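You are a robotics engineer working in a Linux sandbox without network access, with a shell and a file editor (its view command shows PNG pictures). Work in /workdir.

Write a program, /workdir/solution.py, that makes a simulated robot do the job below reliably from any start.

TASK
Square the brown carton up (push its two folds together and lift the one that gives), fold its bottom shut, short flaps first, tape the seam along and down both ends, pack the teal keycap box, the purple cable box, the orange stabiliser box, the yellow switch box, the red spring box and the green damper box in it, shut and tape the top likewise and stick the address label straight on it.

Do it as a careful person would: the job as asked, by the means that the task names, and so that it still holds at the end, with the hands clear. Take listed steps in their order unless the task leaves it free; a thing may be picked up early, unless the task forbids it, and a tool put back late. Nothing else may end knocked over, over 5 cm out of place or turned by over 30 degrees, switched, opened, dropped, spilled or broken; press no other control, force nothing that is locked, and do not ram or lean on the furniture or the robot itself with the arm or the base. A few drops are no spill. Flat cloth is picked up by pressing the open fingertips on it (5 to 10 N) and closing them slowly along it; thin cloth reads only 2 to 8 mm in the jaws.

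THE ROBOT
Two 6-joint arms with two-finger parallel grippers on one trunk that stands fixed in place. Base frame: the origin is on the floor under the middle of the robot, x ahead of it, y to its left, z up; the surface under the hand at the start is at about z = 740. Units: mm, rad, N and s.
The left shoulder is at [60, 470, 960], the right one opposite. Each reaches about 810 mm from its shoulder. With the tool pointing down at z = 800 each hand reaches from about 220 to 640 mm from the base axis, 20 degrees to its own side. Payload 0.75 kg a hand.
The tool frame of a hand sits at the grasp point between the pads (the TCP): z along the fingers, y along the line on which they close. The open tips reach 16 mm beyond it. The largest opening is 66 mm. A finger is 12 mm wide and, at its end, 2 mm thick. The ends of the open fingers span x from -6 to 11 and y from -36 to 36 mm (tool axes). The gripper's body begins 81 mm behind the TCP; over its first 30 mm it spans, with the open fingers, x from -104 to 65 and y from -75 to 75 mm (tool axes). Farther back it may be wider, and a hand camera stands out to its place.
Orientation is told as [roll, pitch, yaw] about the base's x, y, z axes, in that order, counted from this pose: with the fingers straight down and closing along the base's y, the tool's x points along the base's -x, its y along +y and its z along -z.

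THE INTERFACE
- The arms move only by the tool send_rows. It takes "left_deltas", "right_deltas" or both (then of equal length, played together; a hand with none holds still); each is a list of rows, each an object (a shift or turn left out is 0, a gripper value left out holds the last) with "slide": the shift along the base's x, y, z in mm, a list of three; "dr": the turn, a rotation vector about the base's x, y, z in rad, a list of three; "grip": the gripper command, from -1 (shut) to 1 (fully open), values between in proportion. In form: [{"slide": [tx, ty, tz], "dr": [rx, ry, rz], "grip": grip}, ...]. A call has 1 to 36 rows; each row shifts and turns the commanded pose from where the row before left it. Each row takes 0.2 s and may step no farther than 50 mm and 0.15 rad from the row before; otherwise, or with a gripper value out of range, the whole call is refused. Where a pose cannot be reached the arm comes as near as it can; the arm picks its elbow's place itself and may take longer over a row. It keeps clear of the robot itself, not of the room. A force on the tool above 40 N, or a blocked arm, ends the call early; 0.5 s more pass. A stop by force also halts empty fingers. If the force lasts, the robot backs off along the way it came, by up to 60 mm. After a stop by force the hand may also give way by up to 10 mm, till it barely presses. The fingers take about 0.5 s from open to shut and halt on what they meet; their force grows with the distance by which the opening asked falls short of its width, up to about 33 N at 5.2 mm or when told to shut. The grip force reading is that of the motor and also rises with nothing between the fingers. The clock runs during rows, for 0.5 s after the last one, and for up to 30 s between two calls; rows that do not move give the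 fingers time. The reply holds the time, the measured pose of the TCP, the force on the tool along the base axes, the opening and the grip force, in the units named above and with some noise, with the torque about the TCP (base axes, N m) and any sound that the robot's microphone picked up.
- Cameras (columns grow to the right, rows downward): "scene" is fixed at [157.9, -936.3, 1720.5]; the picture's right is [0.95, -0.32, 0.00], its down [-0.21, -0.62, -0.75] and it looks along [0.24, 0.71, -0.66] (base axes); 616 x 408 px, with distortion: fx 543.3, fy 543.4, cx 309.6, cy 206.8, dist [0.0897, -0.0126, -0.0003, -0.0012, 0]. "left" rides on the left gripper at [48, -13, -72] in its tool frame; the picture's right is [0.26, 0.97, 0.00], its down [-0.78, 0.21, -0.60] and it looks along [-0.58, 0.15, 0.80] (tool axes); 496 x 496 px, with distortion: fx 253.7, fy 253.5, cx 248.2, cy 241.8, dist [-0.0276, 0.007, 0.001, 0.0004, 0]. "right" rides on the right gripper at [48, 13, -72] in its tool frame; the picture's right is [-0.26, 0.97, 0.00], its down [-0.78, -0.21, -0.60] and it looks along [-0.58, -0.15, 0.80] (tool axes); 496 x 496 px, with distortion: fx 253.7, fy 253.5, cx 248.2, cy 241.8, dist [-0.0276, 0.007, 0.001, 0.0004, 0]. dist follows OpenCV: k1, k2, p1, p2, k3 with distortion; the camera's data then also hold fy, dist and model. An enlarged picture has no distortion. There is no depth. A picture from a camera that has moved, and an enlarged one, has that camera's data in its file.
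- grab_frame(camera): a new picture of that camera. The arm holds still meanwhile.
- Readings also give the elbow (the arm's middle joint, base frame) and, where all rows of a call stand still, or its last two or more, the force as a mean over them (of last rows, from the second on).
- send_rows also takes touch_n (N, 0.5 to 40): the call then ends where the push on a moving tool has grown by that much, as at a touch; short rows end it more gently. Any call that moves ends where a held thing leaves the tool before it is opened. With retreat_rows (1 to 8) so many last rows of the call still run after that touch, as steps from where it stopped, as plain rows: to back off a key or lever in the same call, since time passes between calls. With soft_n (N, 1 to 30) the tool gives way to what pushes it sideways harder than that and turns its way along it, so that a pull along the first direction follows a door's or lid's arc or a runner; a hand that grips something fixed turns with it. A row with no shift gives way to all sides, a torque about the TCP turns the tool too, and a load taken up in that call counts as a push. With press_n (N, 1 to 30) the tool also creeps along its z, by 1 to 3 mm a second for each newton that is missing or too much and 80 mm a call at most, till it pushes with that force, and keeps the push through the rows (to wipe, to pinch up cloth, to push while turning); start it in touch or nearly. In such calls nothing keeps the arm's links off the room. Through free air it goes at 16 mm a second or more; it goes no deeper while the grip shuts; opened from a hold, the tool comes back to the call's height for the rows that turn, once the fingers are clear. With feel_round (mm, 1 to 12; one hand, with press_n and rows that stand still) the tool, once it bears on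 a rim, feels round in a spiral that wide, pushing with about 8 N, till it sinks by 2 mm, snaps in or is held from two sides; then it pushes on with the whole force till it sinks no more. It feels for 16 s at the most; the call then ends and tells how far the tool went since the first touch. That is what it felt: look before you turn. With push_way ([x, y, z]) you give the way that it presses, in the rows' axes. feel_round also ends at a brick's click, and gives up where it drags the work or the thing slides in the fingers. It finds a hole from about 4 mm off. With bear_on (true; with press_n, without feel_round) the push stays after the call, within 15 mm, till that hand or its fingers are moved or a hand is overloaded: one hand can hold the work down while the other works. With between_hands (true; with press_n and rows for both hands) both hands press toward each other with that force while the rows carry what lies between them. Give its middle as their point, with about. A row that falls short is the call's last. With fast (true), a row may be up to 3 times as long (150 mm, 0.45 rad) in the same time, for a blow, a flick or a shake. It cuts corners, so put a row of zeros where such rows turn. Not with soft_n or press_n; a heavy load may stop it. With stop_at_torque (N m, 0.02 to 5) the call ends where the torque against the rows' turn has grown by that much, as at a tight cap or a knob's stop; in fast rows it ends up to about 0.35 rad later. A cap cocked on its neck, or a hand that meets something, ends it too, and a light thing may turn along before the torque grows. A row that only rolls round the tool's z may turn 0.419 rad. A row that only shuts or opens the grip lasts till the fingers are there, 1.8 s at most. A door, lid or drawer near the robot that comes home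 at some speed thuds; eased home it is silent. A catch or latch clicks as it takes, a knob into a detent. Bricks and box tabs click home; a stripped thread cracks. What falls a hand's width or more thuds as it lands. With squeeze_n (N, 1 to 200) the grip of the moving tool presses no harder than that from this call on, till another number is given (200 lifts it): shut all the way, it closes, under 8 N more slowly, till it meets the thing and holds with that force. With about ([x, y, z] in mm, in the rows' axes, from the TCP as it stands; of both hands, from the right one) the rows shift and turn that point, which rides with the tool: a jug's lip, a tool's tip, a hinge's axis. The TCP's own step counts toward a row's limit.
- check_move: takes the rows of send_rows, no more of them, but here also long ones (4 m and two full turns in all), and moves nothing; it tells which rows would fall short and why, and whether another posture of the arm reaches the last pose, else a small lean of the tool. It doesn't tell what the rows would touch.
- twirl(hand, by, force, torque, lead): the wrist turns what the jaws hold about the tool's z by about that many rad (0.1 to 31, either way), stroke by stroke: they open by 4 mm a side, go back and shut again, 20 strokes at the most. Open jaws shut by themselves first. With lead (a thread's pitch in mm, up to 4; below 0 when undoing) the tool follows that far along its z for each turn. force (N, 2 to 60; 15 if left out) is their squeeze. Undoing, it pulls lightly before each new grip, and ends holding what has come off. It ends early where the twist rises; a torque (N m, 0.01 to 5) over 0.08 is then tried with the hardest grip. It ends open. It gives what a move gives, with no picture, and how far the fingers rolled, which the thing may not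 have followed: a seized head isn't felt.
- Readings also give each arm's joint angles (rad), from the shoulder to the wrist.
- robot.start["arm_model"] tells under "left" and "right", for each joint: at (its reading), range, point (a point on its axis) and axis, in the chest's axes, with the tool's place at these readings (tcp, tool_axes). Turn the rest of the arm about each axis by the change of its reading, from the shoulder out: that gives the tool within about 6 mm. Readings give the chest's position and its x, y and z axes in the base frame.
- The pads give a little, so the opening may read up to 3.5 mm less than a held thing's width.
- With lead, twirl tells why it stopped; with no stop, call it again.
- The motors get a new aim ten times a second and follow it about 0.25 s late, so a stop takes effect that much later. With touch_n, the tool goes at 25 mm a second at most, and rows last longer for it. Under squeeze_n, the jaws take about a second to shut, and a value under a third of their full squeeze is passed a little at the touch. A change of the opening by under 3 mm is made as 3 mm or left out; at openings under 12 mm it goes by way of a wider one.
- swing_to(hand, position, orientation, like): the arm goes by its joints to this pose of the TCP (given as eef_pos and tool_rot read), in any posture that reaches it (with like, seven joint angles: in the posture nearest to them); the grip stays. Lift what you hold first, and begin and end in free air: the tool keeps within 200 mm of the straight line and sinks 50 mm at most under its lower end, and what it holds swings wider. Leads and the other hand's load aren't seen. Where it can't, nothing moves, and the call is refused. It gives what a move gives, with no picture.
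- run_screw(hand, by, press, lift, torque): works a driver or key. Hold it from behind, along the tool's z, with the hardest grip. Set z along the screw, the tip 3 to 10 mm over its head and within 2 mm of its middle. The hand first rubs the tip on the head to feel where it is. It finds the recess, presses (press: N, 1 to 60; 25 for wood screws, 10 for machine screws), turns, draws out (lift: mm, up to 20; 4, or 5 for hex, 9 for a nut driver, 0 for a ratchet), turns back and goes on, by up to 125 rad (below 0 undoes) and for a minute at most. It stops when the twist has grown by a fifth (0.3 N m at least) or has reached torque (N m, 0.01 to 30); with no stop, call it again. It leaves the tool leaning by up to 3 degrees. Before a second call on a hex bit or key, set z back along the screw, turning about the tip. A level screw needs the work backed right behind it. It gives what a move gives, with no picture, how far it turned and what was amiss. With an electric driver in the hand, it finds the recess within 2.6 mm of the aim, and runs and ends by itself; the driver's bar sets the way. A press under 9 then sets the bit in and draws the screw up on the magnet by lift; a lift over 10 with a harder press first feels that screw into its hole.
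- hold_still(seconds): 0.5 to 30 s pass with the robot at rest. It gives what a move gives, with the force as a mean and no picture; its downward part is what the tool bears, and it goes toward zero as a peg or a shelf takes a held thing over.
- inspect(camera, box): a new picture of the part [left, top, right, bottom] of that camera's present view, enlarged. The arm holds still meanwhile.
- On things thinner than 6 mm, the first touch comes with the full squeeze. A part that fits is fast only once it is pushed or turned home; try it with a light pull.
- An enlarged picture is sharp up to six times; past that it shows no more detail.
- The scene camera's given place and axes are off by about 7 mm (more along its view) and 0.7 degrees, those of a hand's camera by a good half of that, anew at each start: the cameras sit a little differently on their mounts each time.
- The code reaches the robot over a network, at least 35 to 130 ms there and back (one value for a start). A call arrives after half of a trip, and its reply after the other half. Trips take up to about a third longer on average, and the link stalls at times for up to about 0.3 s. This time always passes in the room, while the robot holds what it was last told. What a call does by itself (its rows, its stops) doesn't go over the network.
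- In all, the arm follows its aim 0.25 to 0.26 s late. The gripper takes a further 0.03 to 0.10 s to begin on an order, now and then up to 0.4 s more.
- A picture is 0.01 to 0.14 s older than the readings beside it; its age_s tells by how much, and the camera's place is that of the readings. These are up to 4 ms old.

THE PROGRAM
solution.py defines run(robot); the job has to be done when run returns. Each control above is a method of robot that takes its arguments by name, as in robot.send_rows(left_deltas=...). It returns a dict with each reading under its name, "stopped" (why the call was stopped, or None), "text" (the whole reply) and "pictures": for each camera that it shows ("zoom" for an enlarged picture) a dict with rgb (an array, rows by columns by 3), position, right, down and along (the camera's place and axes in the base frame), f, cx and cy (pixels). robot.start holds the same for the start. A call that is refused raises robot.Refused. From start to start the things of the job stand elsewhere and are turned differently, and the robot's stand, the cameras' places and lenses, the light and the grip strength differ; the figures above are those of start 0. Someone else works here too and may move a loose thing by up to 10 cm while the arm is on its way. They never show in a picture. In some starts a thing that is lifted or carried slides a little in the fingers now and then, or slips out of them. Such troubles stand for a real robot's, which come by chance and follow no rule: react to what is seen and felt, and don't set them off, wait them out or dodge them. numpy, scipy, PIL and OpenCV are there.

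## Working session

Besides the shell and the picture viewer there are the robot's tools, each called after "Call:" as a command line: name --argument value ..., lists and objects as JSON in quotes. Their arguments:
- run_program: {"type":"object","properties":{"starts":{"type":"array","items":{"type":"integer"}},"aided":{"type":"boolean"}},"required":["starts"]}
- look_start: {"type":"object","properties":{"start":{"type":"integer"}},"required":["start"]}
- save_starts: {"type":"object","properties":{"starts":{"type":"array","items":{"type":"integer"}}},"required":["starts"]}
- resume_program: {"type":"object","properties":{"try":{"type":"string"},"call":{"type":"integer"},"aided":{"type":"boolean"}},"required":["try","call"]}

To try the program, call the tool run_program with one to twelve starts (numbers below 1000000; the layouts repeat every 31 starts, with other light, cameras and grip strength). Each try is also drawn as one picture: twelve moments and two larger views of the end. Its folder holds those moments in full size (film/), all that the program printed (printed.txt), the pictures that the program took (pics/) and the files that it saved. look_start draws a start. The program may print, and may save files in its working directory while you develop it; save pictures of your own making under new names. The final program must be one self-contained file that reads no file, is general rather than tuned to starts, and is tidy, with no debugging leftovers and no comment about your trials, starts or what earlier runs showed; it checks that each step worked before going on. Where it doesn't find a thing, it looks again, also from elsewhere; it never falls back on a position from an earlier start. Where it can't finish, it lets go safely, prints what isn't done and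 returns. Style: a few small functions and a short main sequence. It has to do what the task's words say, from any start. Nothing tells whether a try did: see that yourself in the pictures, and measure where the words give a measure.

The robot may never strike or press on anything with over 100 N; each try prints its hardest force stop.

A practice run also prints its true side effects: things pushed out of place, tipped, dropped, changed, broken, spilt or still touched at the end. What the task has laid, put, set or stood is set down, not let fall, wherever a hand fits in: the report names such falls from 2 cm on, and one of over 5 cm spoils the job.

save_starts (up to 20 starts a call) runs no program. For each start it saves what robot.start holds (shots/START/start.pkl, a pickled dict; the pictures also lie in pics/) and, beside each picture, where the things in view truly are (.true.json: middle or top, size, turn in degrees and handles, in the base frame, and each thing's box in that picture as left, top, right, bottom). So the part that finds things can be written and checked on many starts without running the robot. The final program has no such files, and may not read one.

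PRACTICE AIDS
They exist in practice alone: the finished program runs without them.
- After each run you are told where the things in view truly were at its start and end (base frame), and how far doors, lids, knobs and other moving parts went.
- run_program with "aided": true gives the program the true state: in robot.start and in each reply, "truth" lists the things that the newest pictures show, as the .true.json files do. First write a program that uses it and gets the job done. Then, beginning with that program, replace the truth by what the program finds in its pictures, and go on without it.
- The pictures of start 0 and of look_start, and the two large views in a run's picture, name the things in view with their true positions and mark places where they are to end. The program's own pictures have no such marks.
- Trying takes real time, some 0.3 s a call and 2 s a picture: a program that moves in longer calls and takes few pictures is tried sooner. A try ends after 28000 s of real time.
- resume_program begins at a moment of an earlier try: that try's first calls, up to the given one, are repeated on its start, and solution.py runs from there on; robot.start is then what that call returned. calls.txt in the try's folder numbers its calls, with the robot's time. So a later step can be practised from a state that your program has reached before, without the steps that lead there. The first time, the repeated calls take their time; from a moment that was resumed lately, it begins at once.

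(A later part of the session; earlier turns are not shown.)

```bash
cd /workdir; ls; wc -l src/*.py harness.py; cat src/a_core.py
```

```text
__pycache__
core.py
dev.py
dry.py
dv.py
harness.py
kin.py
mm.py
old
pics
runs
see.py
shots
solution.py
src
start0
tmp
tools.py
  362 src/a_core.py
  278 src/b_see.py
   73 src/c_things.py
  111 src/d_ways.py
  316 src/e_job.py
  156 harness.py
 1296 total
import numpy as np
import cv2
from itertools import combinations
from scipy.spatial.transform import Rotation

TABLE = 740.0
UP = np.array([0.0, 0.0, 1.0])
TIP = np.array([2.5, 0.0, 16.0])          # middle of the shut fingertips, tool axes
LIMITS = np.array([[-3.05, 3.05], [-1.81, 1.22], [0.04, 3.10], [-3.05, 3.05], [-1.83, 2.19], [-3.05, 3.05]])
STIFFNESS = np.array([157.0, 280, 400, 76, 170, 40]) * 1000          # N mm a radian
LIMP = np.array([0, 3.0, 1.85, 8.3, 4.6, 0]) / 1e6                   # radians of sag for each N mm of the arm's weight
UPPER_ARM, FOREARM, HAND = np.array([59.55, 0.0, 300.0]), 300.0, 199.8
SHELF = ((255, 785), (130, 850))          # how far ahead and how high the robot's own frame reaches
HULL = np.array([[2, y, z] for y in (-38, 0, 38) for z in (16, -35)] + [[x, y, -95] for x in (-30, 30) for y in (-80, 80)]
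                + [[x, y, z] for x in (-104, 0, 65) for y in (-35, 35) for z in (-81, -140)], float)     # outline of a hand


class Failed(Exception):
    """A step that did not work."""


# ---------------------------------------------------------------- geometry

def vec(*values):
    return np.array(values, float)


def unit(v):
    return np.asarray(v, float) / np.linalg.norm(v)


def turn(v):
    return cv2.Rodrigues(np.asarray(v, float).reshape(3, 1))[0]


def turn_of(R):
    return Rotation.from_matrix(R).as_rotvec()


def about(axis, degrees):
    return turn(unit(axis) * np.radians(degrees))


def rot_y(a):
    c, s = np.cos(a), np.sin(a)
    return np.array([[c, 0, s], [0, 1, 0], [-s, 0, c]])


def rot_z(a):
    c, s = np.cos(a), np.sin(a)
    return np.array([[c, -s, 0], [s, c, 0], [0, 0, 1]])


def frame(R=np.eye(3), p=(0, 0, 0)):
    T = np.eye(4)
    T[:3, :3], T[:3, 3] = R, p
    return T


def inverse(T):
    return frame(T[:3, :3].T, -T[:3, :3].T @ T[:3, 3])


def apply(T, points):
    return np.asarray(points, float) @ T[:3, :3].T + T[:3, 3]


def shifted(T, v):
    return frame(T[:3, :3], T[:3, 3] + v)


def backed(T, distance):
    """The pose of a tool drawn back along its fingers."""
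    return shifted(T, -distance * T[:3, 2])


def nudge(v):
    """The frame that six numbers stand for: a turn and a shift."""
    return frame(turn(v[:3]), v[3:6])


def level(x, y, z, yaw):
    return frame(rot_z(np.radians(yaw)), [x, y, z])


def heading(v):
    return np.degrees(np.arctan2(v[1], v[0]))


def blend(A, B, t):
    return frame(turn(t * turn_of(B[:3, :3] @ A[:3, :3].T)) @ A[:3, :3], A[:3, 3] + t * (B[:3, 3] - A[:3, 3]))


def pointing(azimuth, dip, roll=0.0):
    """Tool axes: fingers toward azimuth, dip degrees below level; at roll 0 they close level, camera underneath."""
    return rot_z(np.radians(azimuth)) @ rot_y(np.radians(90 + dip)) @ rot_z(np.radians(roll))


def tip_at(point, R, offset=TIP):
    return frame(R, np.asarray(point, float) - R @ offset)


def resample(knots, shares):
    """States at these shares of the way along a list of states."""
    return np.array([np.interp(shares, np.linspace(0, 1, len(knots)), column) for column in np.array(knots).T]).T


def camera_frame(picture):
    R = np.array([picture["right"], picture["down"], picture["along"]]).T
    return frame(Rotation.from_matrix(R).as_matrix(), picture["position"])


# ---------------------------------------------------------------- the arms

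class Arm:
    """One arm: its kinematics, how they err, and where it was last told to be."""

    def __init__(self, side, reading):
        self.side, self.sign = side, -1 if side == "left" else 1
        self.shoulder = vec(60, -470 * self.sign, 960)
        self.offsets, self.base, self.mount = np.zeros(6), np.eye(4), np.eye(4)          # errors of the joints, the foot and the camera
        self.lag, self.white = np.zeros(6), None
        self.point, self.load, self.weight, self.centre = TIP, np.zeros((0, 3)), 0.0, np.zeros(3)
        self.read(reading)
        self.eye = inverse(self.told) @ camera_frame(reading["pictures"][side])
        self.anchor()

    def read(self, reading):
        self.q = np.array(reading[self.side + "_joint angles"])[[0, 1, 3, 4, 5, 6]]
        R = Rotation.from_euler("xyz", reading[self.side + "_tool_rot"]).as_matrix() @ np.diag([-1.0, 1, -1])
        self.told = frame(R, reading[self.side + "_eef_pos"])
        self.force = np.array(reading[self.side + "_contact_force"])
        self.gap = reading[self.side + "_finger_gap"]

    def anchor(self):
        """Take the present place as the one that was asked for; only right while nothing is pressed on."""
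        self.goal, self.push = self.q.copy(), np.zeros(3)
        self.sent = self.q + self.give(self.q, self.push)[0]
        self.aim = self.forward(self.sent + self.lag)

    def chain(self, q):
        """The joints' axes, a point on each, and the tool's pose."""
        waist = rot_z(self.sign * q[0])
        upper = waist @ rot_y(q[1])
        fore = upper @ rot_y(q[2]) @ rot_z(self.sign * q[3])
        hand = fore @ rot_y(q[4]) @ rot_z(self.sign * q[5])
        elbow = self.shoulder + upper @ UPPER_ARM
        wrist = elbow + FOREARM * fore[:, 2]
        axes = np.array([self.sign * UP, waist[:, 1], waist[:, 1], self.sign * fore[:, 2], fore[:, 1], self.sign * hand[:, 2]])
        return axes, np.array([self.shoulder, self.shoulder, elbow, wrist, wrist, wrist]), frame(hand, wrist + HAND * hand[:, 2])

    def forward(self, q):
        return self.chain(q)[2]

    def torques(self, q, push):
        """What the joints must give to bear the arm itself, and to bear its load and push with this force."""
        axes, pivots, T = self.chain(q)
        places = np.array([pivots[2], pivots[3], T[:3, 3], apply(T, self.centre), apply(T, self.point)])
        forces = np.r_[np.outer([8.2, 9.5, 4.4, self.weight], UP), [push]]
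        each = np.einsum("jk,ijk->ij", axes, np.cross(places[:, None] - pivots, forces[:, None]))
        each[0, 2:] = 0
        return each[:3].sum(axis=0), each[3:].sum(axis=0)

    def solutions(self, T):
        """Joint angles for a pose, with the wrist bent either way."""
        d = T[:3, 3] - HAND * T[:3, 2] - self.shoulder
        upper, crank = np.linalg.norm(UPPER_ARM), np.arctan2(UPPER_ARM[0], UPPER_ARM[2])
        c = (d @ d - upper ** 2 - FOREARM ** 2) / (2 * upper * FOREARM)
        if abs(c) > 0.995:
            return []
        bend, waist = np.arccos(c), np.arctan2(d[1], d[0])
        lean = np.arctan2(np.hypot(d[0], d[1]), d[2]) - np.arctan2(FOREARM * np.sin(bend), upper + FOREARM * c)
        M = (rot_z(waist) @ rot_y(lean + bend)).T @ T[:3, :3]
        return [vec(self.sign * waist, lean - crank, bend + crank, self.sign * np.arctan2(f * M[1, 2], f * M[0, 2]),
                    f * np.arccos(np.clip(M[2, 2], -1, 1)), self.sign * np.arctan2(f * M[2, 1], -f * M[2, 0]))
                for f in (1, -1)]

    def true(self, q=None):
        return self.base @ self.forward((self.q if q is None else q) + self.offsets)

    def postures(self, T, near=None):
        """Readings at which the tool truly is at T: all there are, or only the one that follows on near."""
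        found = [q - self.offsets for q in self.solutions(inverse(self.base) @ T)]
        if near is not None and found:
            for q in found:
                q[[3, 5]] += 2 * np.pi * np.round((near - q)[[3, 5]] / (2 * np.pi))
            found = [min(found, key=lambda q: np.abs(q - near).sum())]
        return [q for q in found if (q > LIMITS[:, 0]).all() and (q < LIMITS[:, 1]).all()]

    def stretch(self, T):
        """How far the wrist is from the shoulder in this pose."""
        return np.linalg.norm(backed(T, HAND)[:3, 3] - self.shoulder)

    def outline(self, q):
        """Points on the hand, on what it holds and round the forearm."""
        _, pivots, T = self.chain(q + self.offsets)
        forearm = np.linspace(pivots[3], pivots[2], 4)[:, None] + 35 * np.r_[np.eye(3), -np.eye(3)]
        return apply(self.base, np.r_[apply(T, np.r_[HULL, self.load]), forearm.reshape(-1, 3)])

    def give(self, q, push):
        """How far the soft joints yield to weight and push, and how far each trails its command by friction."""
        own, other = self.torques(q, push)
        return LIMP * own + other / STIFFNESS, vec(2.6, 8.5 + 0.0015 * abs(own[1] + other[1]), 5.5, 3, 5, 1.6) / 1000

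    def row(self, state):
        """The row that brings the joints to state[:6] and the push to state[6:], with their trailing made up for."""
        self.goal, self.push = state[:6], state[6:]
        extra, limit = self.give(self.goal, self.push)
        q = self.goal + extra
        self.lag = np.clip(self.lag + 10 * (q - self.sent), -limit, limit)
        aim, last = self.forward(np.clip(q + self.lag, *LIMITS.T)), self.aim
        slide, dr = aim[:3, 3] - last[:3, 3], turn_of(aim[:3, :3] @ last[:3, :3].T)
        slide, dr = slide * min(1, 49 / max(np.linalg.norm(slide), 1e-9)), dr * min(1, 0.148 / max(np.linalg.norm(dr), 1e-9))
        self.sent, self.aim = q, frame(turn(dr) @ last[:3, :3], last[:3, 3] + slide)
        return {"slide": slide.tolist(), "dr": dr.tolist()}

    def line(self, poses, step=20.0, start=None):
        """States along straight lines through the poses, one for each row. A pose may come as (pose, push)."""
        state = np.r_[self.goal, self.push] if start is None else start
        q, pushed, path = state[:6], state[6:], []
        last = self.true(q)
        for pose in poses:
            T, push = (pose[0], np.asarray(pose[1], float)) if isinstance(pose, tuple) else (pose, np.zeros(3))
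            n = int(max(np.linalg.norm(T[:3, 3] - last[:3, 3]) / step, np.linalg.norm(push - pushed) / step,
                        np.linalg.norm(turn_of(T[:3, :3] @ last[:3, :3].T)) / min(0.11, step / 150))) + 1
            for t in np.arange(1, n + 1) / n:
                found = self.postures(blend(last, T, t), q)
                if not found:
                    raise Failed(f"the {self.side} arm cannot reach {np.round(T[:3, 3])}")
                q = found[0]
                path.append(np.r_[q, pushed + t * (push - pushed)])
            last, pushed = T, push
        return path

    def best(self, *ways):
        """Of several ways through poses, the one that suits the arm best: its number and the posture to begin it in."""
        options = []
        ways = [[pose[0] if isinstance(pose, tuple) else pose for pose in poses] for poses in ways]
        for number, poses in enumerate(ways):
            for q in self.postures(poses[0]):
                try:
                    path = np.array([q] + [state[:6] for state in self.line(poses, 25, np.r_[q, 0, 0, 0])])
                except Failed:
                    continue
                slack = np.minimum(path - LIMITS[:, 0], LIMITS[:, 1] - path).min()
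                cost = 6 * np.abs(np.diff(path, axis=0)).max() + 8 * max(0, 0.25 - slack) + 0.1 * np.abs(q - self.goal).sum()
                options.append((cost + 0.3 * number / len(ways), number, q))
        if not options:
            raise Failed(f"the {self.side} arm cannot reach {np.round(ways[0][-1][:3, 3])}")
        return min(options, key=lambda option: option[0])[1:]

    def sweep(self, *postures):
        """States on the way through postures, each joint turning evenly."""
        path = []
        for a, b in zip((self.goal,) + postures, postures):
            poses = [self.forward(q) for q in np.linspace(a, b, 9)]
            pace = max(max(np.linalg.norm(A[:3, 3] - B[:3, 3]) / 36, np.linalg.norm(turn_of(A[:3, :3] @ B[:3, :3].T)) / 0.12)
                       for A, B in zip(poses, poses[1:]))
            n = int(max(8 * pace, np.abs(b - a).max() / 0.14)) + 1
            path += [np.r_[q, 0, 0, 0] for q in np.linspace(a, b, n + 1)[1:]]
        return path


class Rig:
    """The robot with its two arms."""

    def __init__(self, robot):
        self.robot = robot
        self.left, self.right = Arm("left", robot.start), Arm("right", robot.start)
        self.arms = (self.left, self.right)
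        self.reply, self.obstacles = robot.start, {}

    def send(self, rows, **options):
        self.reply = self.robot.send_rows(**{arm.side + "_deltas": r for arm, r in rows.items()}, **options)
        for arm in self.arms:
            arm.read(self.reply)
        cut = self.reply["stopped"] or "out of reach" in self.reply["text"]
        if cut:
            for arm in rows:
                arm.anchor()
                arm.aim = arm.told
        return not cut

    def play(self, paths, grips=None, free=False, **options):
        """Play joint paths together, the shorter one slowed down. False if the motion was cut short."""
        n = max(map(len, paths.values()))
        times = np.r_[np.arange(1, n), n - 0.4, n - 0.1, n] / n          # easing off keeps the soft joints from overshooting
        paths = {arm: resample([np.r_[arm.goal, arm.push], *path], times) for arm, path in paths.items()}
        for i in range(0, len(times), 36):
            rows = {arm: [arm.row(q) for q in path[i:i + 36]] for arm, path in paths.items()}
            for arm, grip in (grips or {}).items():
                rows[arm][0]["grip"] = grip
            if not self.send(rows, **options):
                return False
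        if free:
            for arm in paths:
                arm.anchor()
        return True

    def together(self, ways, step=15.0, **options):
        """Move the arms through their poses in step with each other."""
        paths = {arm: [np.r_[arm.goal, arm.push]] for arm in ways}
        for poses in zip(*ways.values()):
            parts = {arm: [paths[arm][-1]] + arm.line([pose], step, paths[arm][-1]) for arm, pose in zip(ways, poses)}
            shares = np.linspace(0, 1, max(map(len, parts.values())))[1:]
            for arm, part in parts.items():
                paths[arm].extend(resample(part, shares))
        if not self.play({arm: path[1:] for arm, path in paths.items()}, **options):
            raise Failed(f"a move was cut short: {self.reply['stopped'] or 'out of reach'}")

    def go(self, arm, *poses, step=15.0, **options):
        self.together({arm: poses}, step, **options)

    def clearance(self, arm, q):
        """How far the arm in this posture keeps from the table, the things on it, the trunk and the other arm."""
        points, other = arm.outline(q), self.arms[arm is self.left]
        gaps = [points[:, 2].min() - TABLE, *[np.maximum(points[:, 0] - x, points[:, 2] - z).min() for x, z in SHELF],
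                np.linalg.norm(points[:, None] - other.outline(other.goal), axis=2).min() - 45]
        for T, half in self.obstacles.values():
            gaps.append((np.abs(apply(inverse(T), points)) - half).max(axis=1).min())
        return min(gaps)

    def way(self, arm, q):
        """A path to the posture q that keeps clear of everything, if need be by way of raised postures."""
        a = arm.goal

        def raised(p, share, waist=None):
            return np.r_[p[0] if waist is None else waist, p[1:3] + share * (vec(-0.45, 1.85) - p[1:3]), p[3:]]

        detours = [()] + [vias for share in (0.25, 0.5, 1.0) for vias in (
            (raised((a + q) / 2, share),), (raised(q, share),), (raised(a, share),), (raised(a, share), raised(q, share)))]
        detours.append((raised(a, 1), raised(a, 1, 0.2), raised(q, 1, 0.2), raised(q, 1)))
        ends, best = [self.clearance(arm, p) for p in (a, q)], (-np.inf, None)
        for vias in detours:
            path = arm.sweep(*vias, q)
            spare = min(self.clearance(arm, state[:6]) - min(35, ends[0] - 4 + 4 * i, ends[1] - 4 + 4 * (len(path) - i - 1))
                        for i, state in enumerate(path))
            best = max(best, (spare, path), key=lambda option: option[0])
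            if spare >= 0:
                break
        if best[0] < -25:
            raise Failed(f"the {arm.side} arm finds no clear way")
        return best[1]

    def travel(self, arm, *ways, grip=None):
        """Go through free air to the beginning of the best of these ways, and tell which that is."""
        number, q = arm.best(*ways)
        for _ in range(3):
            self.play({arm: self.way(arm, q)}, None if grip is None else {arm: grip}, free=True)
            if np.abs(arm.q - q).max() < 0.35:
                return number
            arm.anchor()
        raise Failed(f"the {arm.side} arm did not get to its place")

    def settle(self, arm, T):
        """Take up what is left of the way to T, in free air."""
        arm.anchor()
        self.go(arm, T, free=True)

    def grip(self, arm, value, **options):
        self.send({arm: [{"grip": value}]}, **options)
        return arm.gap
```

```bash
cd /workdir; cat src/b_see.py src/c_things.py
```

```text
from a_core import *


# ---------------------------------------------------------------- pictures

class View:
    """A picture of a hand's camera, the place of that camera and the colours as they would be in white light."""

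    def __init__(self, picture, arm):
        self.rgb, self.arm, self.q, self.told = picture["rgb"].astype(np.float32), arm, arm.q, camera_frame(picture)
        self.focal, self.middle = vec(picture["f"], picture.get("fy", picture["f"])), vec(picture["cx"], picture["cy"])
        self.dist = np.array(picture.get("dist", np.zeros(5)), float)
        light = self.rgb[::4, ::4].reshape(-1, 3) + 1
        light = light[light.min(axis=1) >= np.percentile(light.min(axis=1), 75)]
        self.white = np.median(light, axis=0)
        self.balance()
        self.place()

    def balance(self):
        white = self.white if self.arm.white is None else self.arm.white
        self.hsv = cv2.cvtColor((self.rgb * (white[1] / self.white[1] / white)).astype(np.float32), cv2.COLOR_RGB2HSV)
        self.dark = (self.hsv[..., 2] < 0.12) | ((self.hsv[..., 2] < 0.36) & (self.hsv[..., 1] < 0.3))

    def place(self):
        """Correct the camera's told place by what is known of the arm's errors."""
        self.pose = self.arm.true(self.q) @ inverse(self.arm.forward(self.q)) @ self.told @ self.arm.mount
        return self.pose

    def project(self, points):
        x = apply(inverse(self.pose), points)
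        u = x[..., :2] / np.maximum(x[..., 2:], 1)
        k1, k2, p1, p2, _ = self.dist
        a, b, r2 = *np.clip(np.moveaxis(u, -1, 0), -2, 2), np.minimum((u ** 2).sum(axis=-1), 3)
        bent = np.stack([2 * p1 * a * b + p2 * (r2 + 2 * a * a), p1 * (r2 + 2 * b * b) + 2 * p2 * a * b], axis=-1)
        return (u * (1 + k1 * r2 + k2 * r2 ** 2)[..., None] + bent) * self.focal + self.middle

    def rays(self, pixels):
        """Unit directions in the camera's own axes."""
        u = cv2.undistortPoints(((np.asarray(pixels, float) - self.middle) / self.focal).reshape(-1, 1, 2), np.eye(3), self.dist)
        rays = np.c_[u.reshape(-1, 2), np.ones(len(u))]
        return rays / np.linalg.norm(rays, axis=1, keepdims=True)

    def mask(self, colour):
        hue, width, low, high, least = COLOURS[colour]
        h, s, v = np.moveaxis(self.hsv, -1, 0)
        return ((np.abs((h - hue + 180) % 360 - 180) <= width) & (s >= low) & (s <= high) & (v > least)).astype(np.float32)


COLOURS = {"teal": (184, 20, 0.3, 1, 0.13), "purple": (270, 30, 0.3, 1, 0.13), "orange": (22, 6, 0.62, 1, 0.2),          # hue, its width,
           "yellow": (48, 9, 0.6, 1, 0.2), "red": (3, 11, 0.5, 1, 0.15), "green": (111, 28, 0.35, 1, 0.13),          # saturation from and to,
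           "card": (31, 7, 0.33, 0.8, 0.12), "blue": (213, 16, 0.35, 1, 0.13), "white": (0, 180, 0, 0.22, 0.5)}          # least brightness


def sample(image, pixels):
    """Values of an image at these pixels; not a number outside it."""
    flat = np.clip(pixels, -9, 9999).reshape(-1, 2).astype(np.float32)
    padded = np.resize(flat, (len(flat) // 1024 + 1, 1024, 2))
    values = cv2.remap(image.astype(np.float32, copy=False), padded, None, cv2.INTER_LINEAR, borderValue=(np.nan,) * 3)
    return values.reshape(-1, *image.shape[2:])[:len(flat)].reshape(pixels.shape[:-1] + image.shape[2:])


def solve(residuals, x, scale, prior, origin=0):
    """One robust Gauss-Newton step. prior tells how far each number is expected to lie from origin."""
    r = residuals(x)
    weight = 1 / (1 + (r / scale) ** 2) / scale
    J = np.array([(residuals(x + step) - r) * 100 * weight for step in np.diag(prior) / 100]).T
    return x - prior * np.linalg.solve(J.T @ J + np.eye(len(x)), J.T @ (r * weight) + (x - origin) / prior)


def matches(views):
    """Features that two views share: the numbers of the views and the two rays."""
    found, rows, sift = [], [], cv2.SIFT_create(1200, contrastThreshold=0.02, enable_precise_upscale=True)
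    for view in views:
        grey = cv2.cvtColor(np.sqrt(view.rgb * 255), cv2.COLOR_RGB2GRAY).astype(np.uint8)
        points, marks = sift.detectAndCompute(grey, 1 - cv2.dilate(view.dark.astype(np.uint8) & (cv2.blur(grey, (9, 9)) < 110), np.ones((7, 7))))
        found.append(None if len(points) < 9 else (view.rays([p.pt for p in points]), np.sqrt(marks / marks.sum(axis=1, keepdims=True))))
    for i, j in combinations([k for k, f in enumerate(found) if f], 2):
        unlike = 1 - found[i][1] @ found[j][1].T
        best, (first, second) = unlike.argmin(axis=1), np.partition(unlike, 1, axis=1)[:, :2].T
        good = (first < 0.6 * second) & (unlike.argmin(axis=0)[best] == np.arange(len(best)))
        rows.append(np.c_[np.tile([i, j], (good.sum(), 1)), found[i][0][good], found[j][0][best[good]]])
    rows = np.concatenate(rows)
    return rows[:, 0].astype(int), rows[:, 1].astype(int), rows[:, 2:5], rows[:, 5:]


def calibrate(arms, views):
    """Find the errors of both arms and their cameras that make rays to shared features meet. Tells how many then do."""
    i, j, first, second = matches(views)

    def misses(x):
        for arm, part in zip(arms, x.reshape(2, 3, 6)):
            arm.offsets, arm.mount = part[0], nudge(part[1])
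            arm.base = frame(p=arm.shoulder) @ nudge(part[2]) @ frame(p=-arm.shoulder)
        poses = np.array([view.place() for view in views])
        a, b = np.einsum("nij,nj->ni", poses[i, :3, :3], first), np.einsum("nij,nj->ni", poses[j, :3, :3], second)
        across_a, across_b = (np.cross(poses[j, :3, 3] - poses[i, :3, 3], ray) for ray in (a, b))
        return views[0].focal[0] * (across_a * b).sum(axis=1) / np.sqrt((across_a ** 2 + across_b ** 2).sum(axis=1) + 1)

    prior = np.tile([0.01, 0.01, 0.015, 0.04, 0.04, 0.04, 0.005, 0.005, 0.005, 3, 3, 8, 0.002, 0.002, 0.001, 5, 5, 3], 2)
    x = np.zeros(36)
    for scale in (40, 20, 10, 5, 3, 2, 1.2, 0.8, 0.8, 0.8):
        x = solve(misses, x, scale, prior)
    return (np.abs(misses(x)) < 0.7).sum()


# ---------------------------------------------------------------- shapes: lists of blocks, each a frame and its half sizes

EDGES = np.array([np.roll([0, a, b], k) for k in range(3) for a in (-1, 1) for b in (-1, 1)], float)          # their middles


def block(T, low, high):
    return T @ frame(p=(vec(*low) + high) / 2), np.abs(vec(*high) - low) / 2


def disc(T, radius, low, high):
    a, b = radius * np.cos(np.pi / 20), radius * np.sin(np.pi / 20)
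    return [block(T @ level(0, 0, 0, yaw), (-a, -b, low), (a, b, high)) for yaw in range(0, 180, 18)]


def placed(T, blocks):
    return [(T @ F, half) for F, half in blocks]


def stacked(blocks):
    return np.array([T for T, _ in blocks]), np.array([half for _, half in blocks])


def local(blocks, points):
    """The points in the axes of each block."""
    frames, _ = stacked(blocks)
    return (points - frames[:, None, :3, 3]) @ frames[:, :3, :3]


def on_blocks(blocks, which, where):
    frames, halves = stacked(blocks)
    return np.einsum("nij,nj->ni", frames[which, :3, :3], halves[which] * where) + frames[which, :3, 3]


def distance(blocks, points):
    """How far each point lies outside the shape."""
    beyond = np.abs(local(blocks, points)) - stacked(blocks)[1][:, None]
    return (np.linalg.norm(np.maximum(beyond, 0), axis=2) + np.minimum(beyond.max(axis=2), 0)).min(axis=0)


def meets(blocks, eye, points):
    """How far along the rays from eye through the points they first meet the shape, in lengths of that way."""
    origin, halves = local(blocks, eye[None]), stacked(blocks)[1][:, None]
    way = local(blocks, points) - origin + 1e-9
    enter, leave = ((-halves * np.sign(way) - origin) / way).max(axis=2), ((halves * np.sign(way) - origin) / way).min(axis=2)
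    return np.where((enter < leave) & (leave > 0), enter, np.inf).min(axis=0)


def outline(blocks, view):
    """Points on the shape's outline in a view: their blocks, their places on these, and the way outward for one pixel."""
    eye, rows = view.pose[:3, 3], []
    for number, (T, half) in enumerate(blocks):
        facing = (EDGES * apply(inverse(T), eye) > half).sum(axis=1)
        for middle in EDGES[facing == 1]:
            along = (middle == 0) * 1.0
            n = min(40, int(half @ along * view.focal[0] / np.linalg.norm(apply(T, middle * half) - eye) / 2.5))
            rows += [np.r_[number, middle + t * along, T[:3, :3] @ along, T[:3, :3] @ middle] for t in (2 * np.arange(n) + 1) / max(n, 1) - 1]
    rows = np.reshape(rows, (-1, 10))
    which, where = rows[:, 0].astype(int), rows[:, 1:4]
    points = on_blocks(blocks, which, where)
    depth, out = (points - eye) @ view.pose[:3, 2], np.cross(points - eye, rows[:, 4:7])
    out *= (np.sign((out * rows[:, 7:]).sum(axis=1)) / np.linalg.norm(out, axis=1) * depth / view.focal[0])[:, None]
    keep = (depth > 40) & np.isinf(meets(blocks, eye, points + 1.2 * out)) & np.isinf(meets(blocks, eye, points + 4 * out))
    keep &= np.isfinite(sample(view.dark, view.project(points)))
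    return which[keep], where[keep], out[keep]


def borders(view, mask, points, out, reach, on_dark):
    """Where the border of a colour lies near these points: pixels, outward normals, which were found and which are in plain view."""
    pixels = view.project(points)
    normals = view.project(points + out) - pixels
    normals /= np.linalg.norm(normals, axis=1, keepdims=True) + 1e-9
    steps = np.arange(-reach - 2.5, reach + 2.6, 0.5)
    lines = pixels[:, None] + steps[:, None] * normals[:, None]
    rgb, inside, dark = sample(view.rgb, lines), sample(mask, lines), sample(view.dark, lines) * (not on_dark)
    contrast = np.linalg.norm(rgb[:, 6:-4] - rgb[:, 4:-6], axis=2)
    score = np.nan_to_num(np.sqrt(contrast) * (contrast > 7) * inside[:, :-10] * (1 - 0.8 * inside[:, 10:]) * (1 - dark[:, 10:]))
    best, rows = np.clip((score / (1 + (steps[5:-5] / reach) ** 2)).argmax(axis=1), 1, score.shape[1] - 2), np.arange(len(score))
    before, peak, after = (contrast[rows, best + k] for k in (-1, 0, 1))
    shift = steps[5 + best] + np.clip(np.nan_to_num((before - after) / np.minimum(before - 2 * peak + after, -1e-6)), -2, 2) / 4
    return pixels + shift[:, None] * normals, normals, score[rows, best] > 1, dark[:, len(steps) // 2 + np.array([-5, 5])].max(axis=1) < 0.5


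def fit(shape, colour, views, x, prior, reaches=(10, 6, 3, 2)):
    """Fit the outline of shape(x) to a colour in the views. Gives x, the share of the outline that agrees, and its length."""
    masks = [cv2.morphologyEx(view.mask(colour), cv2.MORPH_CLOSE, np.ones((3, 3))) for view in views]
    origin = x = np.asarray(x, float)
    for reach in reaches:
        blocks, seen, plain = shape(x), [], 0
        for view, mask in zip(views, masks):
            which, where, out = outline(blocks, view)
            if len(which):
                pixels, normals, found, clear = borders(view, mask, on_blocks(blocks, which, where), out, reach, colour == "white")
                seen.append((view, which[found], where[found], pixels[found], normals[found]))
                plain += (clear | found).sum()

        def misses(x):
            blocks = shape(x)
            return np.concatenate([[]] + [((view.project(on_blocks(blocks, which, where)) - pixels) * normals).sum(axis=1)
                                          for view, which, where, pixels, normals in seen])

        for _ in range(3):
            x = solve(misses, x, max(1.2, reach / 2), np.asarray(prior, float), origin)
    agree = (np.abs(misses(x)) < 1.3).sum()
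    return x, agree / max(plain, 1), agree


def seek(blocks, colour, views, reach, turning):
    """The level shift and turn, of up to reach mm and turning degrees, that best lays the shape's outline on a colour."""
    middle, step = stacked(blocks)[0][:, :3, 3].mean(axis=0), max(reach / 10, 4)
    shifts = np.array([[x, y, 0] for x in np.arange(-reach, reach + 1, step) for y in np.arange(-reach, reach + 1, step)])
    yaws = np.linspace(-turning, turning, 2 * int(turning / 7) + 1)
    score = np.zeros((len(yaws), len(shifts)))
    for view in views:
        which, where, out = (a[::3] for a in outline(blocks, view))
        if len(which):
            mask = cv2.GaussianBlur(view.mask(colour) + 0.4 * view.dark, (0, 0), 2)
            for side in (-1, 1):
                points = on_blocks(blocks, which, where) - middle + side * step * out / np.linalg.norm(out, axis=1, keepdims=True)
                for k, yaw in enumerate(yaws):
                    values = sample(mask, view.project(apply(level(*middle, yaw), points) + shifts[:, None]))
                    score[k] -= side * np.nan_to_num(values, nan=0.4).sum(axis=1)
    k, n = np.unravel_index(score.argmax(), score.shape)
    return level(*(middle + shifts[n]), yaws[k]) @ frame(p=-middle)


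# ---------------------------------------------------------------- the table from above

CELL = 4.0
PLAN = np.stack(np.meshgrid(np.arange(160, 861, CELL), np.arange(-760, 761, CELL), indexing="ij"), axis=-1)


def cells(z):
    return np.dstack([PLAN, np.full(PLAN.shape[:2], z)])


def around(point, radius):
    return np.linalg.norm(PLAN - point[:2], axis=2) < radius


def plan(views, colour, z):
    """For each cell of the plan, the share of the views that show this colour there at height z. Dark may be a finger."""
    shown, seen = np.zeros(PLAN.shape[:2]), np.full(PLAN.shape[:2], 0.3)
    for view in views:
        pixels, way = view.project(cells(z)), view.pose[:3, 3] - cells(z)
        weight = np.nan_to_num(1 - 0.8 * sample(view.dark, pixels)) * np.maximum(way[..., 2] / np.linalg.norm(way, axis=2), 0) ** 2
        shown, seen = shown + weight * np.nan_to_num(sample(view.mask(colour), pixels)), seen + weight
    return (shown / seen).astype(np.float32)


def footprint(blocks, yaw):
    """A patch of cells round a shape that is turned by yaw: how far each lies outside it, seen from above."""
    n = int(max(np.linalg.norm(T[:2, 3]) + np.hypot(*half[:2]) for T, half in blocks) / CELL) + 6
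    patch = np.stack(np.meshgrid(*[np.arange(-n, n + 1) * CELL] * 2, 0, indexing="ij"), axis=-1).reshape(-1, 3)
    return distance([(T, half + 999 * UP) for T, half in placed(level(0, 0, 0, yaw), blocks)], patch).reshape(2 * n + 1, -1)


def best_place(image, blocks, allowed, yaws):
    """Where on a plan a shape is filled best and its surroundings least: x, y and yaw."""
    found = []
    for yaw in yaws:
        beyond = footprint(blocks, yaw)
        inner, ring = beyond < 0, (beyond > 3) & (beyond < 16)
        score = cv2.filter2D(image, -1, inner / inner.sum() - 1.5 * ring / ring.sum(), borderType=cv2.BORDER_CONSTANT) + 3 * allowed
        found.append((score.max(), *PLAN.reshape(-1, 2)[score.argmax()], yaw))
    return max(found)[1:]


def table_top(views):
    """The cells of the plan that the white table covers."""
    white = ((plan(views, "white", TABLE) > 0.45) & (PLAN[..., 0] < 660)).astype(np.uint8)
    _, labels, sizes, _ = cv2.connectedComponentsWithStats(cv2.morphologyEx(white, cv2.MORPH_OPEN, np.ones((3, 3))))
    pieces = np.isin(labels, 1 + np.flatnonzero(sizes[1:, 4] > 600))
    return cv2.fillConvexPoly(np.zeros_like(white), cv2.convexHull(cv2.findNonZero(pieces.astype(np.uint8))), 1) > 0
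from b_see import *


# ---------------------------------------------------------------- the things of the job

HERE = np.eye(4)
BOXES = ("teal", "purple", "orange", "yellow", "red", "green")
ROLL, ROLLER = frame(p=(36.5, 8.5, 0)), frame(p=(141.5, -50.5, 0))          # on the tape gun, which points along x from its handle
HANDLE = [block(HERE, (-153, -28, -9), (-29, -6, 9)), block(HERE, (-153, -23, -14), (-29, -11, 14))]
THINGS = {name: (name, [(HERE, vec(45 if n < 3 else 27.5, 22.5, 18))], 18, 24) for n, name in enumerate(BOXES)}          # colour, shape,
THINGS["gun"] = ("blue", HANDLE + disc(ROLL, 36, 27, 29), 29, 48)                                # height of its middle and of its colour
THINGS["label"] = ("white", [(HERE, vec(57, 38, 0.2))], 75, 75)
THINGS["flat carton"] = ("card", [(HERE, vec(195, 126, 4))], 8, 10)
BULK = {"gun": block(HERE, (-153, -63, -29), (154, 63, 32)), "label": block(HERE, (-57, -60, -75), (84, 60, 1))}
RIGHT, FAR, LEFT, NEAR = range(4)          # the carton's walls


def locate(name, views, allowed, base=TABLE):
    """The pose of a thing that lies level within the allowed cells, or None if the views do not show it."""
    colour, blocks, middle, top = THINGS[name]
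    x, y, yaw = best_place(plan(views, colour, base + top), blocks, allowed, range(0, 360 if name == "gun" else 180, 6))
    fits = [fit(lambda p: placed(level(*p), blocks), colour, views, [x, y, base + middle, yaw + more], [10, 10, 3, 12], (14, 8, 4, 2))
            for more in ((0, 60, 120) if name in BOXES else (0,))]
    p, share, length = max(fits, key=lambda found: found[1])
    return level(*p) if share > 0.45 and length > 25 else None


class Carton:
    """The carton as last seen. Its x runs along the seam, its y across, its z to the end that is worked on."""

    def __init__(self, flat):
        self.place = vec(*apply(flat, [-80, 0, 0])[:2], TABLE + 83, heading(flat[:3, 0]))
        self.tilt, self.skew, self.flaps, self.under = 90.0, 2.2, np.zeros(4), 0.0          # skew: the angle between the walls

    def pose(self):
        return level(*self.place) @ frame(about([1, 0, 0], self.tilt))

    def blocks(self):
        blocks = []
        for side in range(4):
            W, (width, height) = wall(self.pose(), side, self.skew), ((115, 48), (80, 44))[side % 2]
            blocks += [block(W, (-width, -3, -height), (width, 0, height)),
                       block(flap(W, side, self.flaps[side]), (2 - width, -3, 0), (width - 2, 0, 80)),
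                       block(flap(W @ frame(rot_y(np.pi)), side, self.under), (2 - width, -3, 0), (width - 2, 0, 80))]
        return blocks

    def bulk(self):
        points = apply(inverse(self.pose()), np.concatenate([apply(T, EDGES * half) for T, half in self.blocks()]))
        return block(self.pose(), points.min(axis=0), points.max(axis=0))

    def shape(self, x):
        self.place, self.skew, self.flaps = x[:4], x[4], x[5:]
        return self.blocks()

    def match(self, views, skew=0.01, flaps=0.01):
        """Fit it to the views, with the walls and flaps this many degrees free. Tells the share of its outline that agrees."""
        prior = np.r_[20, 20, 1.5, 10, skew, flaps * np.ones(4)]
        x, share, length = fit(self.shape, "card", views, np.r_[self.place, self.skew, self.flaps], prior, (20, 12, 7, 4, 2))
        self.shape(x)
        return share * (length > 40)


def wall(B, side, skew=90.0):
    """The middle of the inner face of a wall: x along it, y inward, z toward its flap."""
    across = 160 * rot_z(np.radians(skew))[:, 0]
    corners = [vec(-115, -80, 0), vec(115, -80, 0), vec(115, -80, 0) + across, vec(-115, -80, 0) + across]
    a, b = corners[side], corners[(side + 1) % 4]
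    return B @ level(*(a + b) / 2, heading(b - a))


def flap(W, side, angle):
    """The hinge of a wall's flap that is folded inward by angle: z runs out along the flap."""
    return W @ frame(about([1, 0, 0], -angle), (0, 0, (48, 44)[side % 2]))
```

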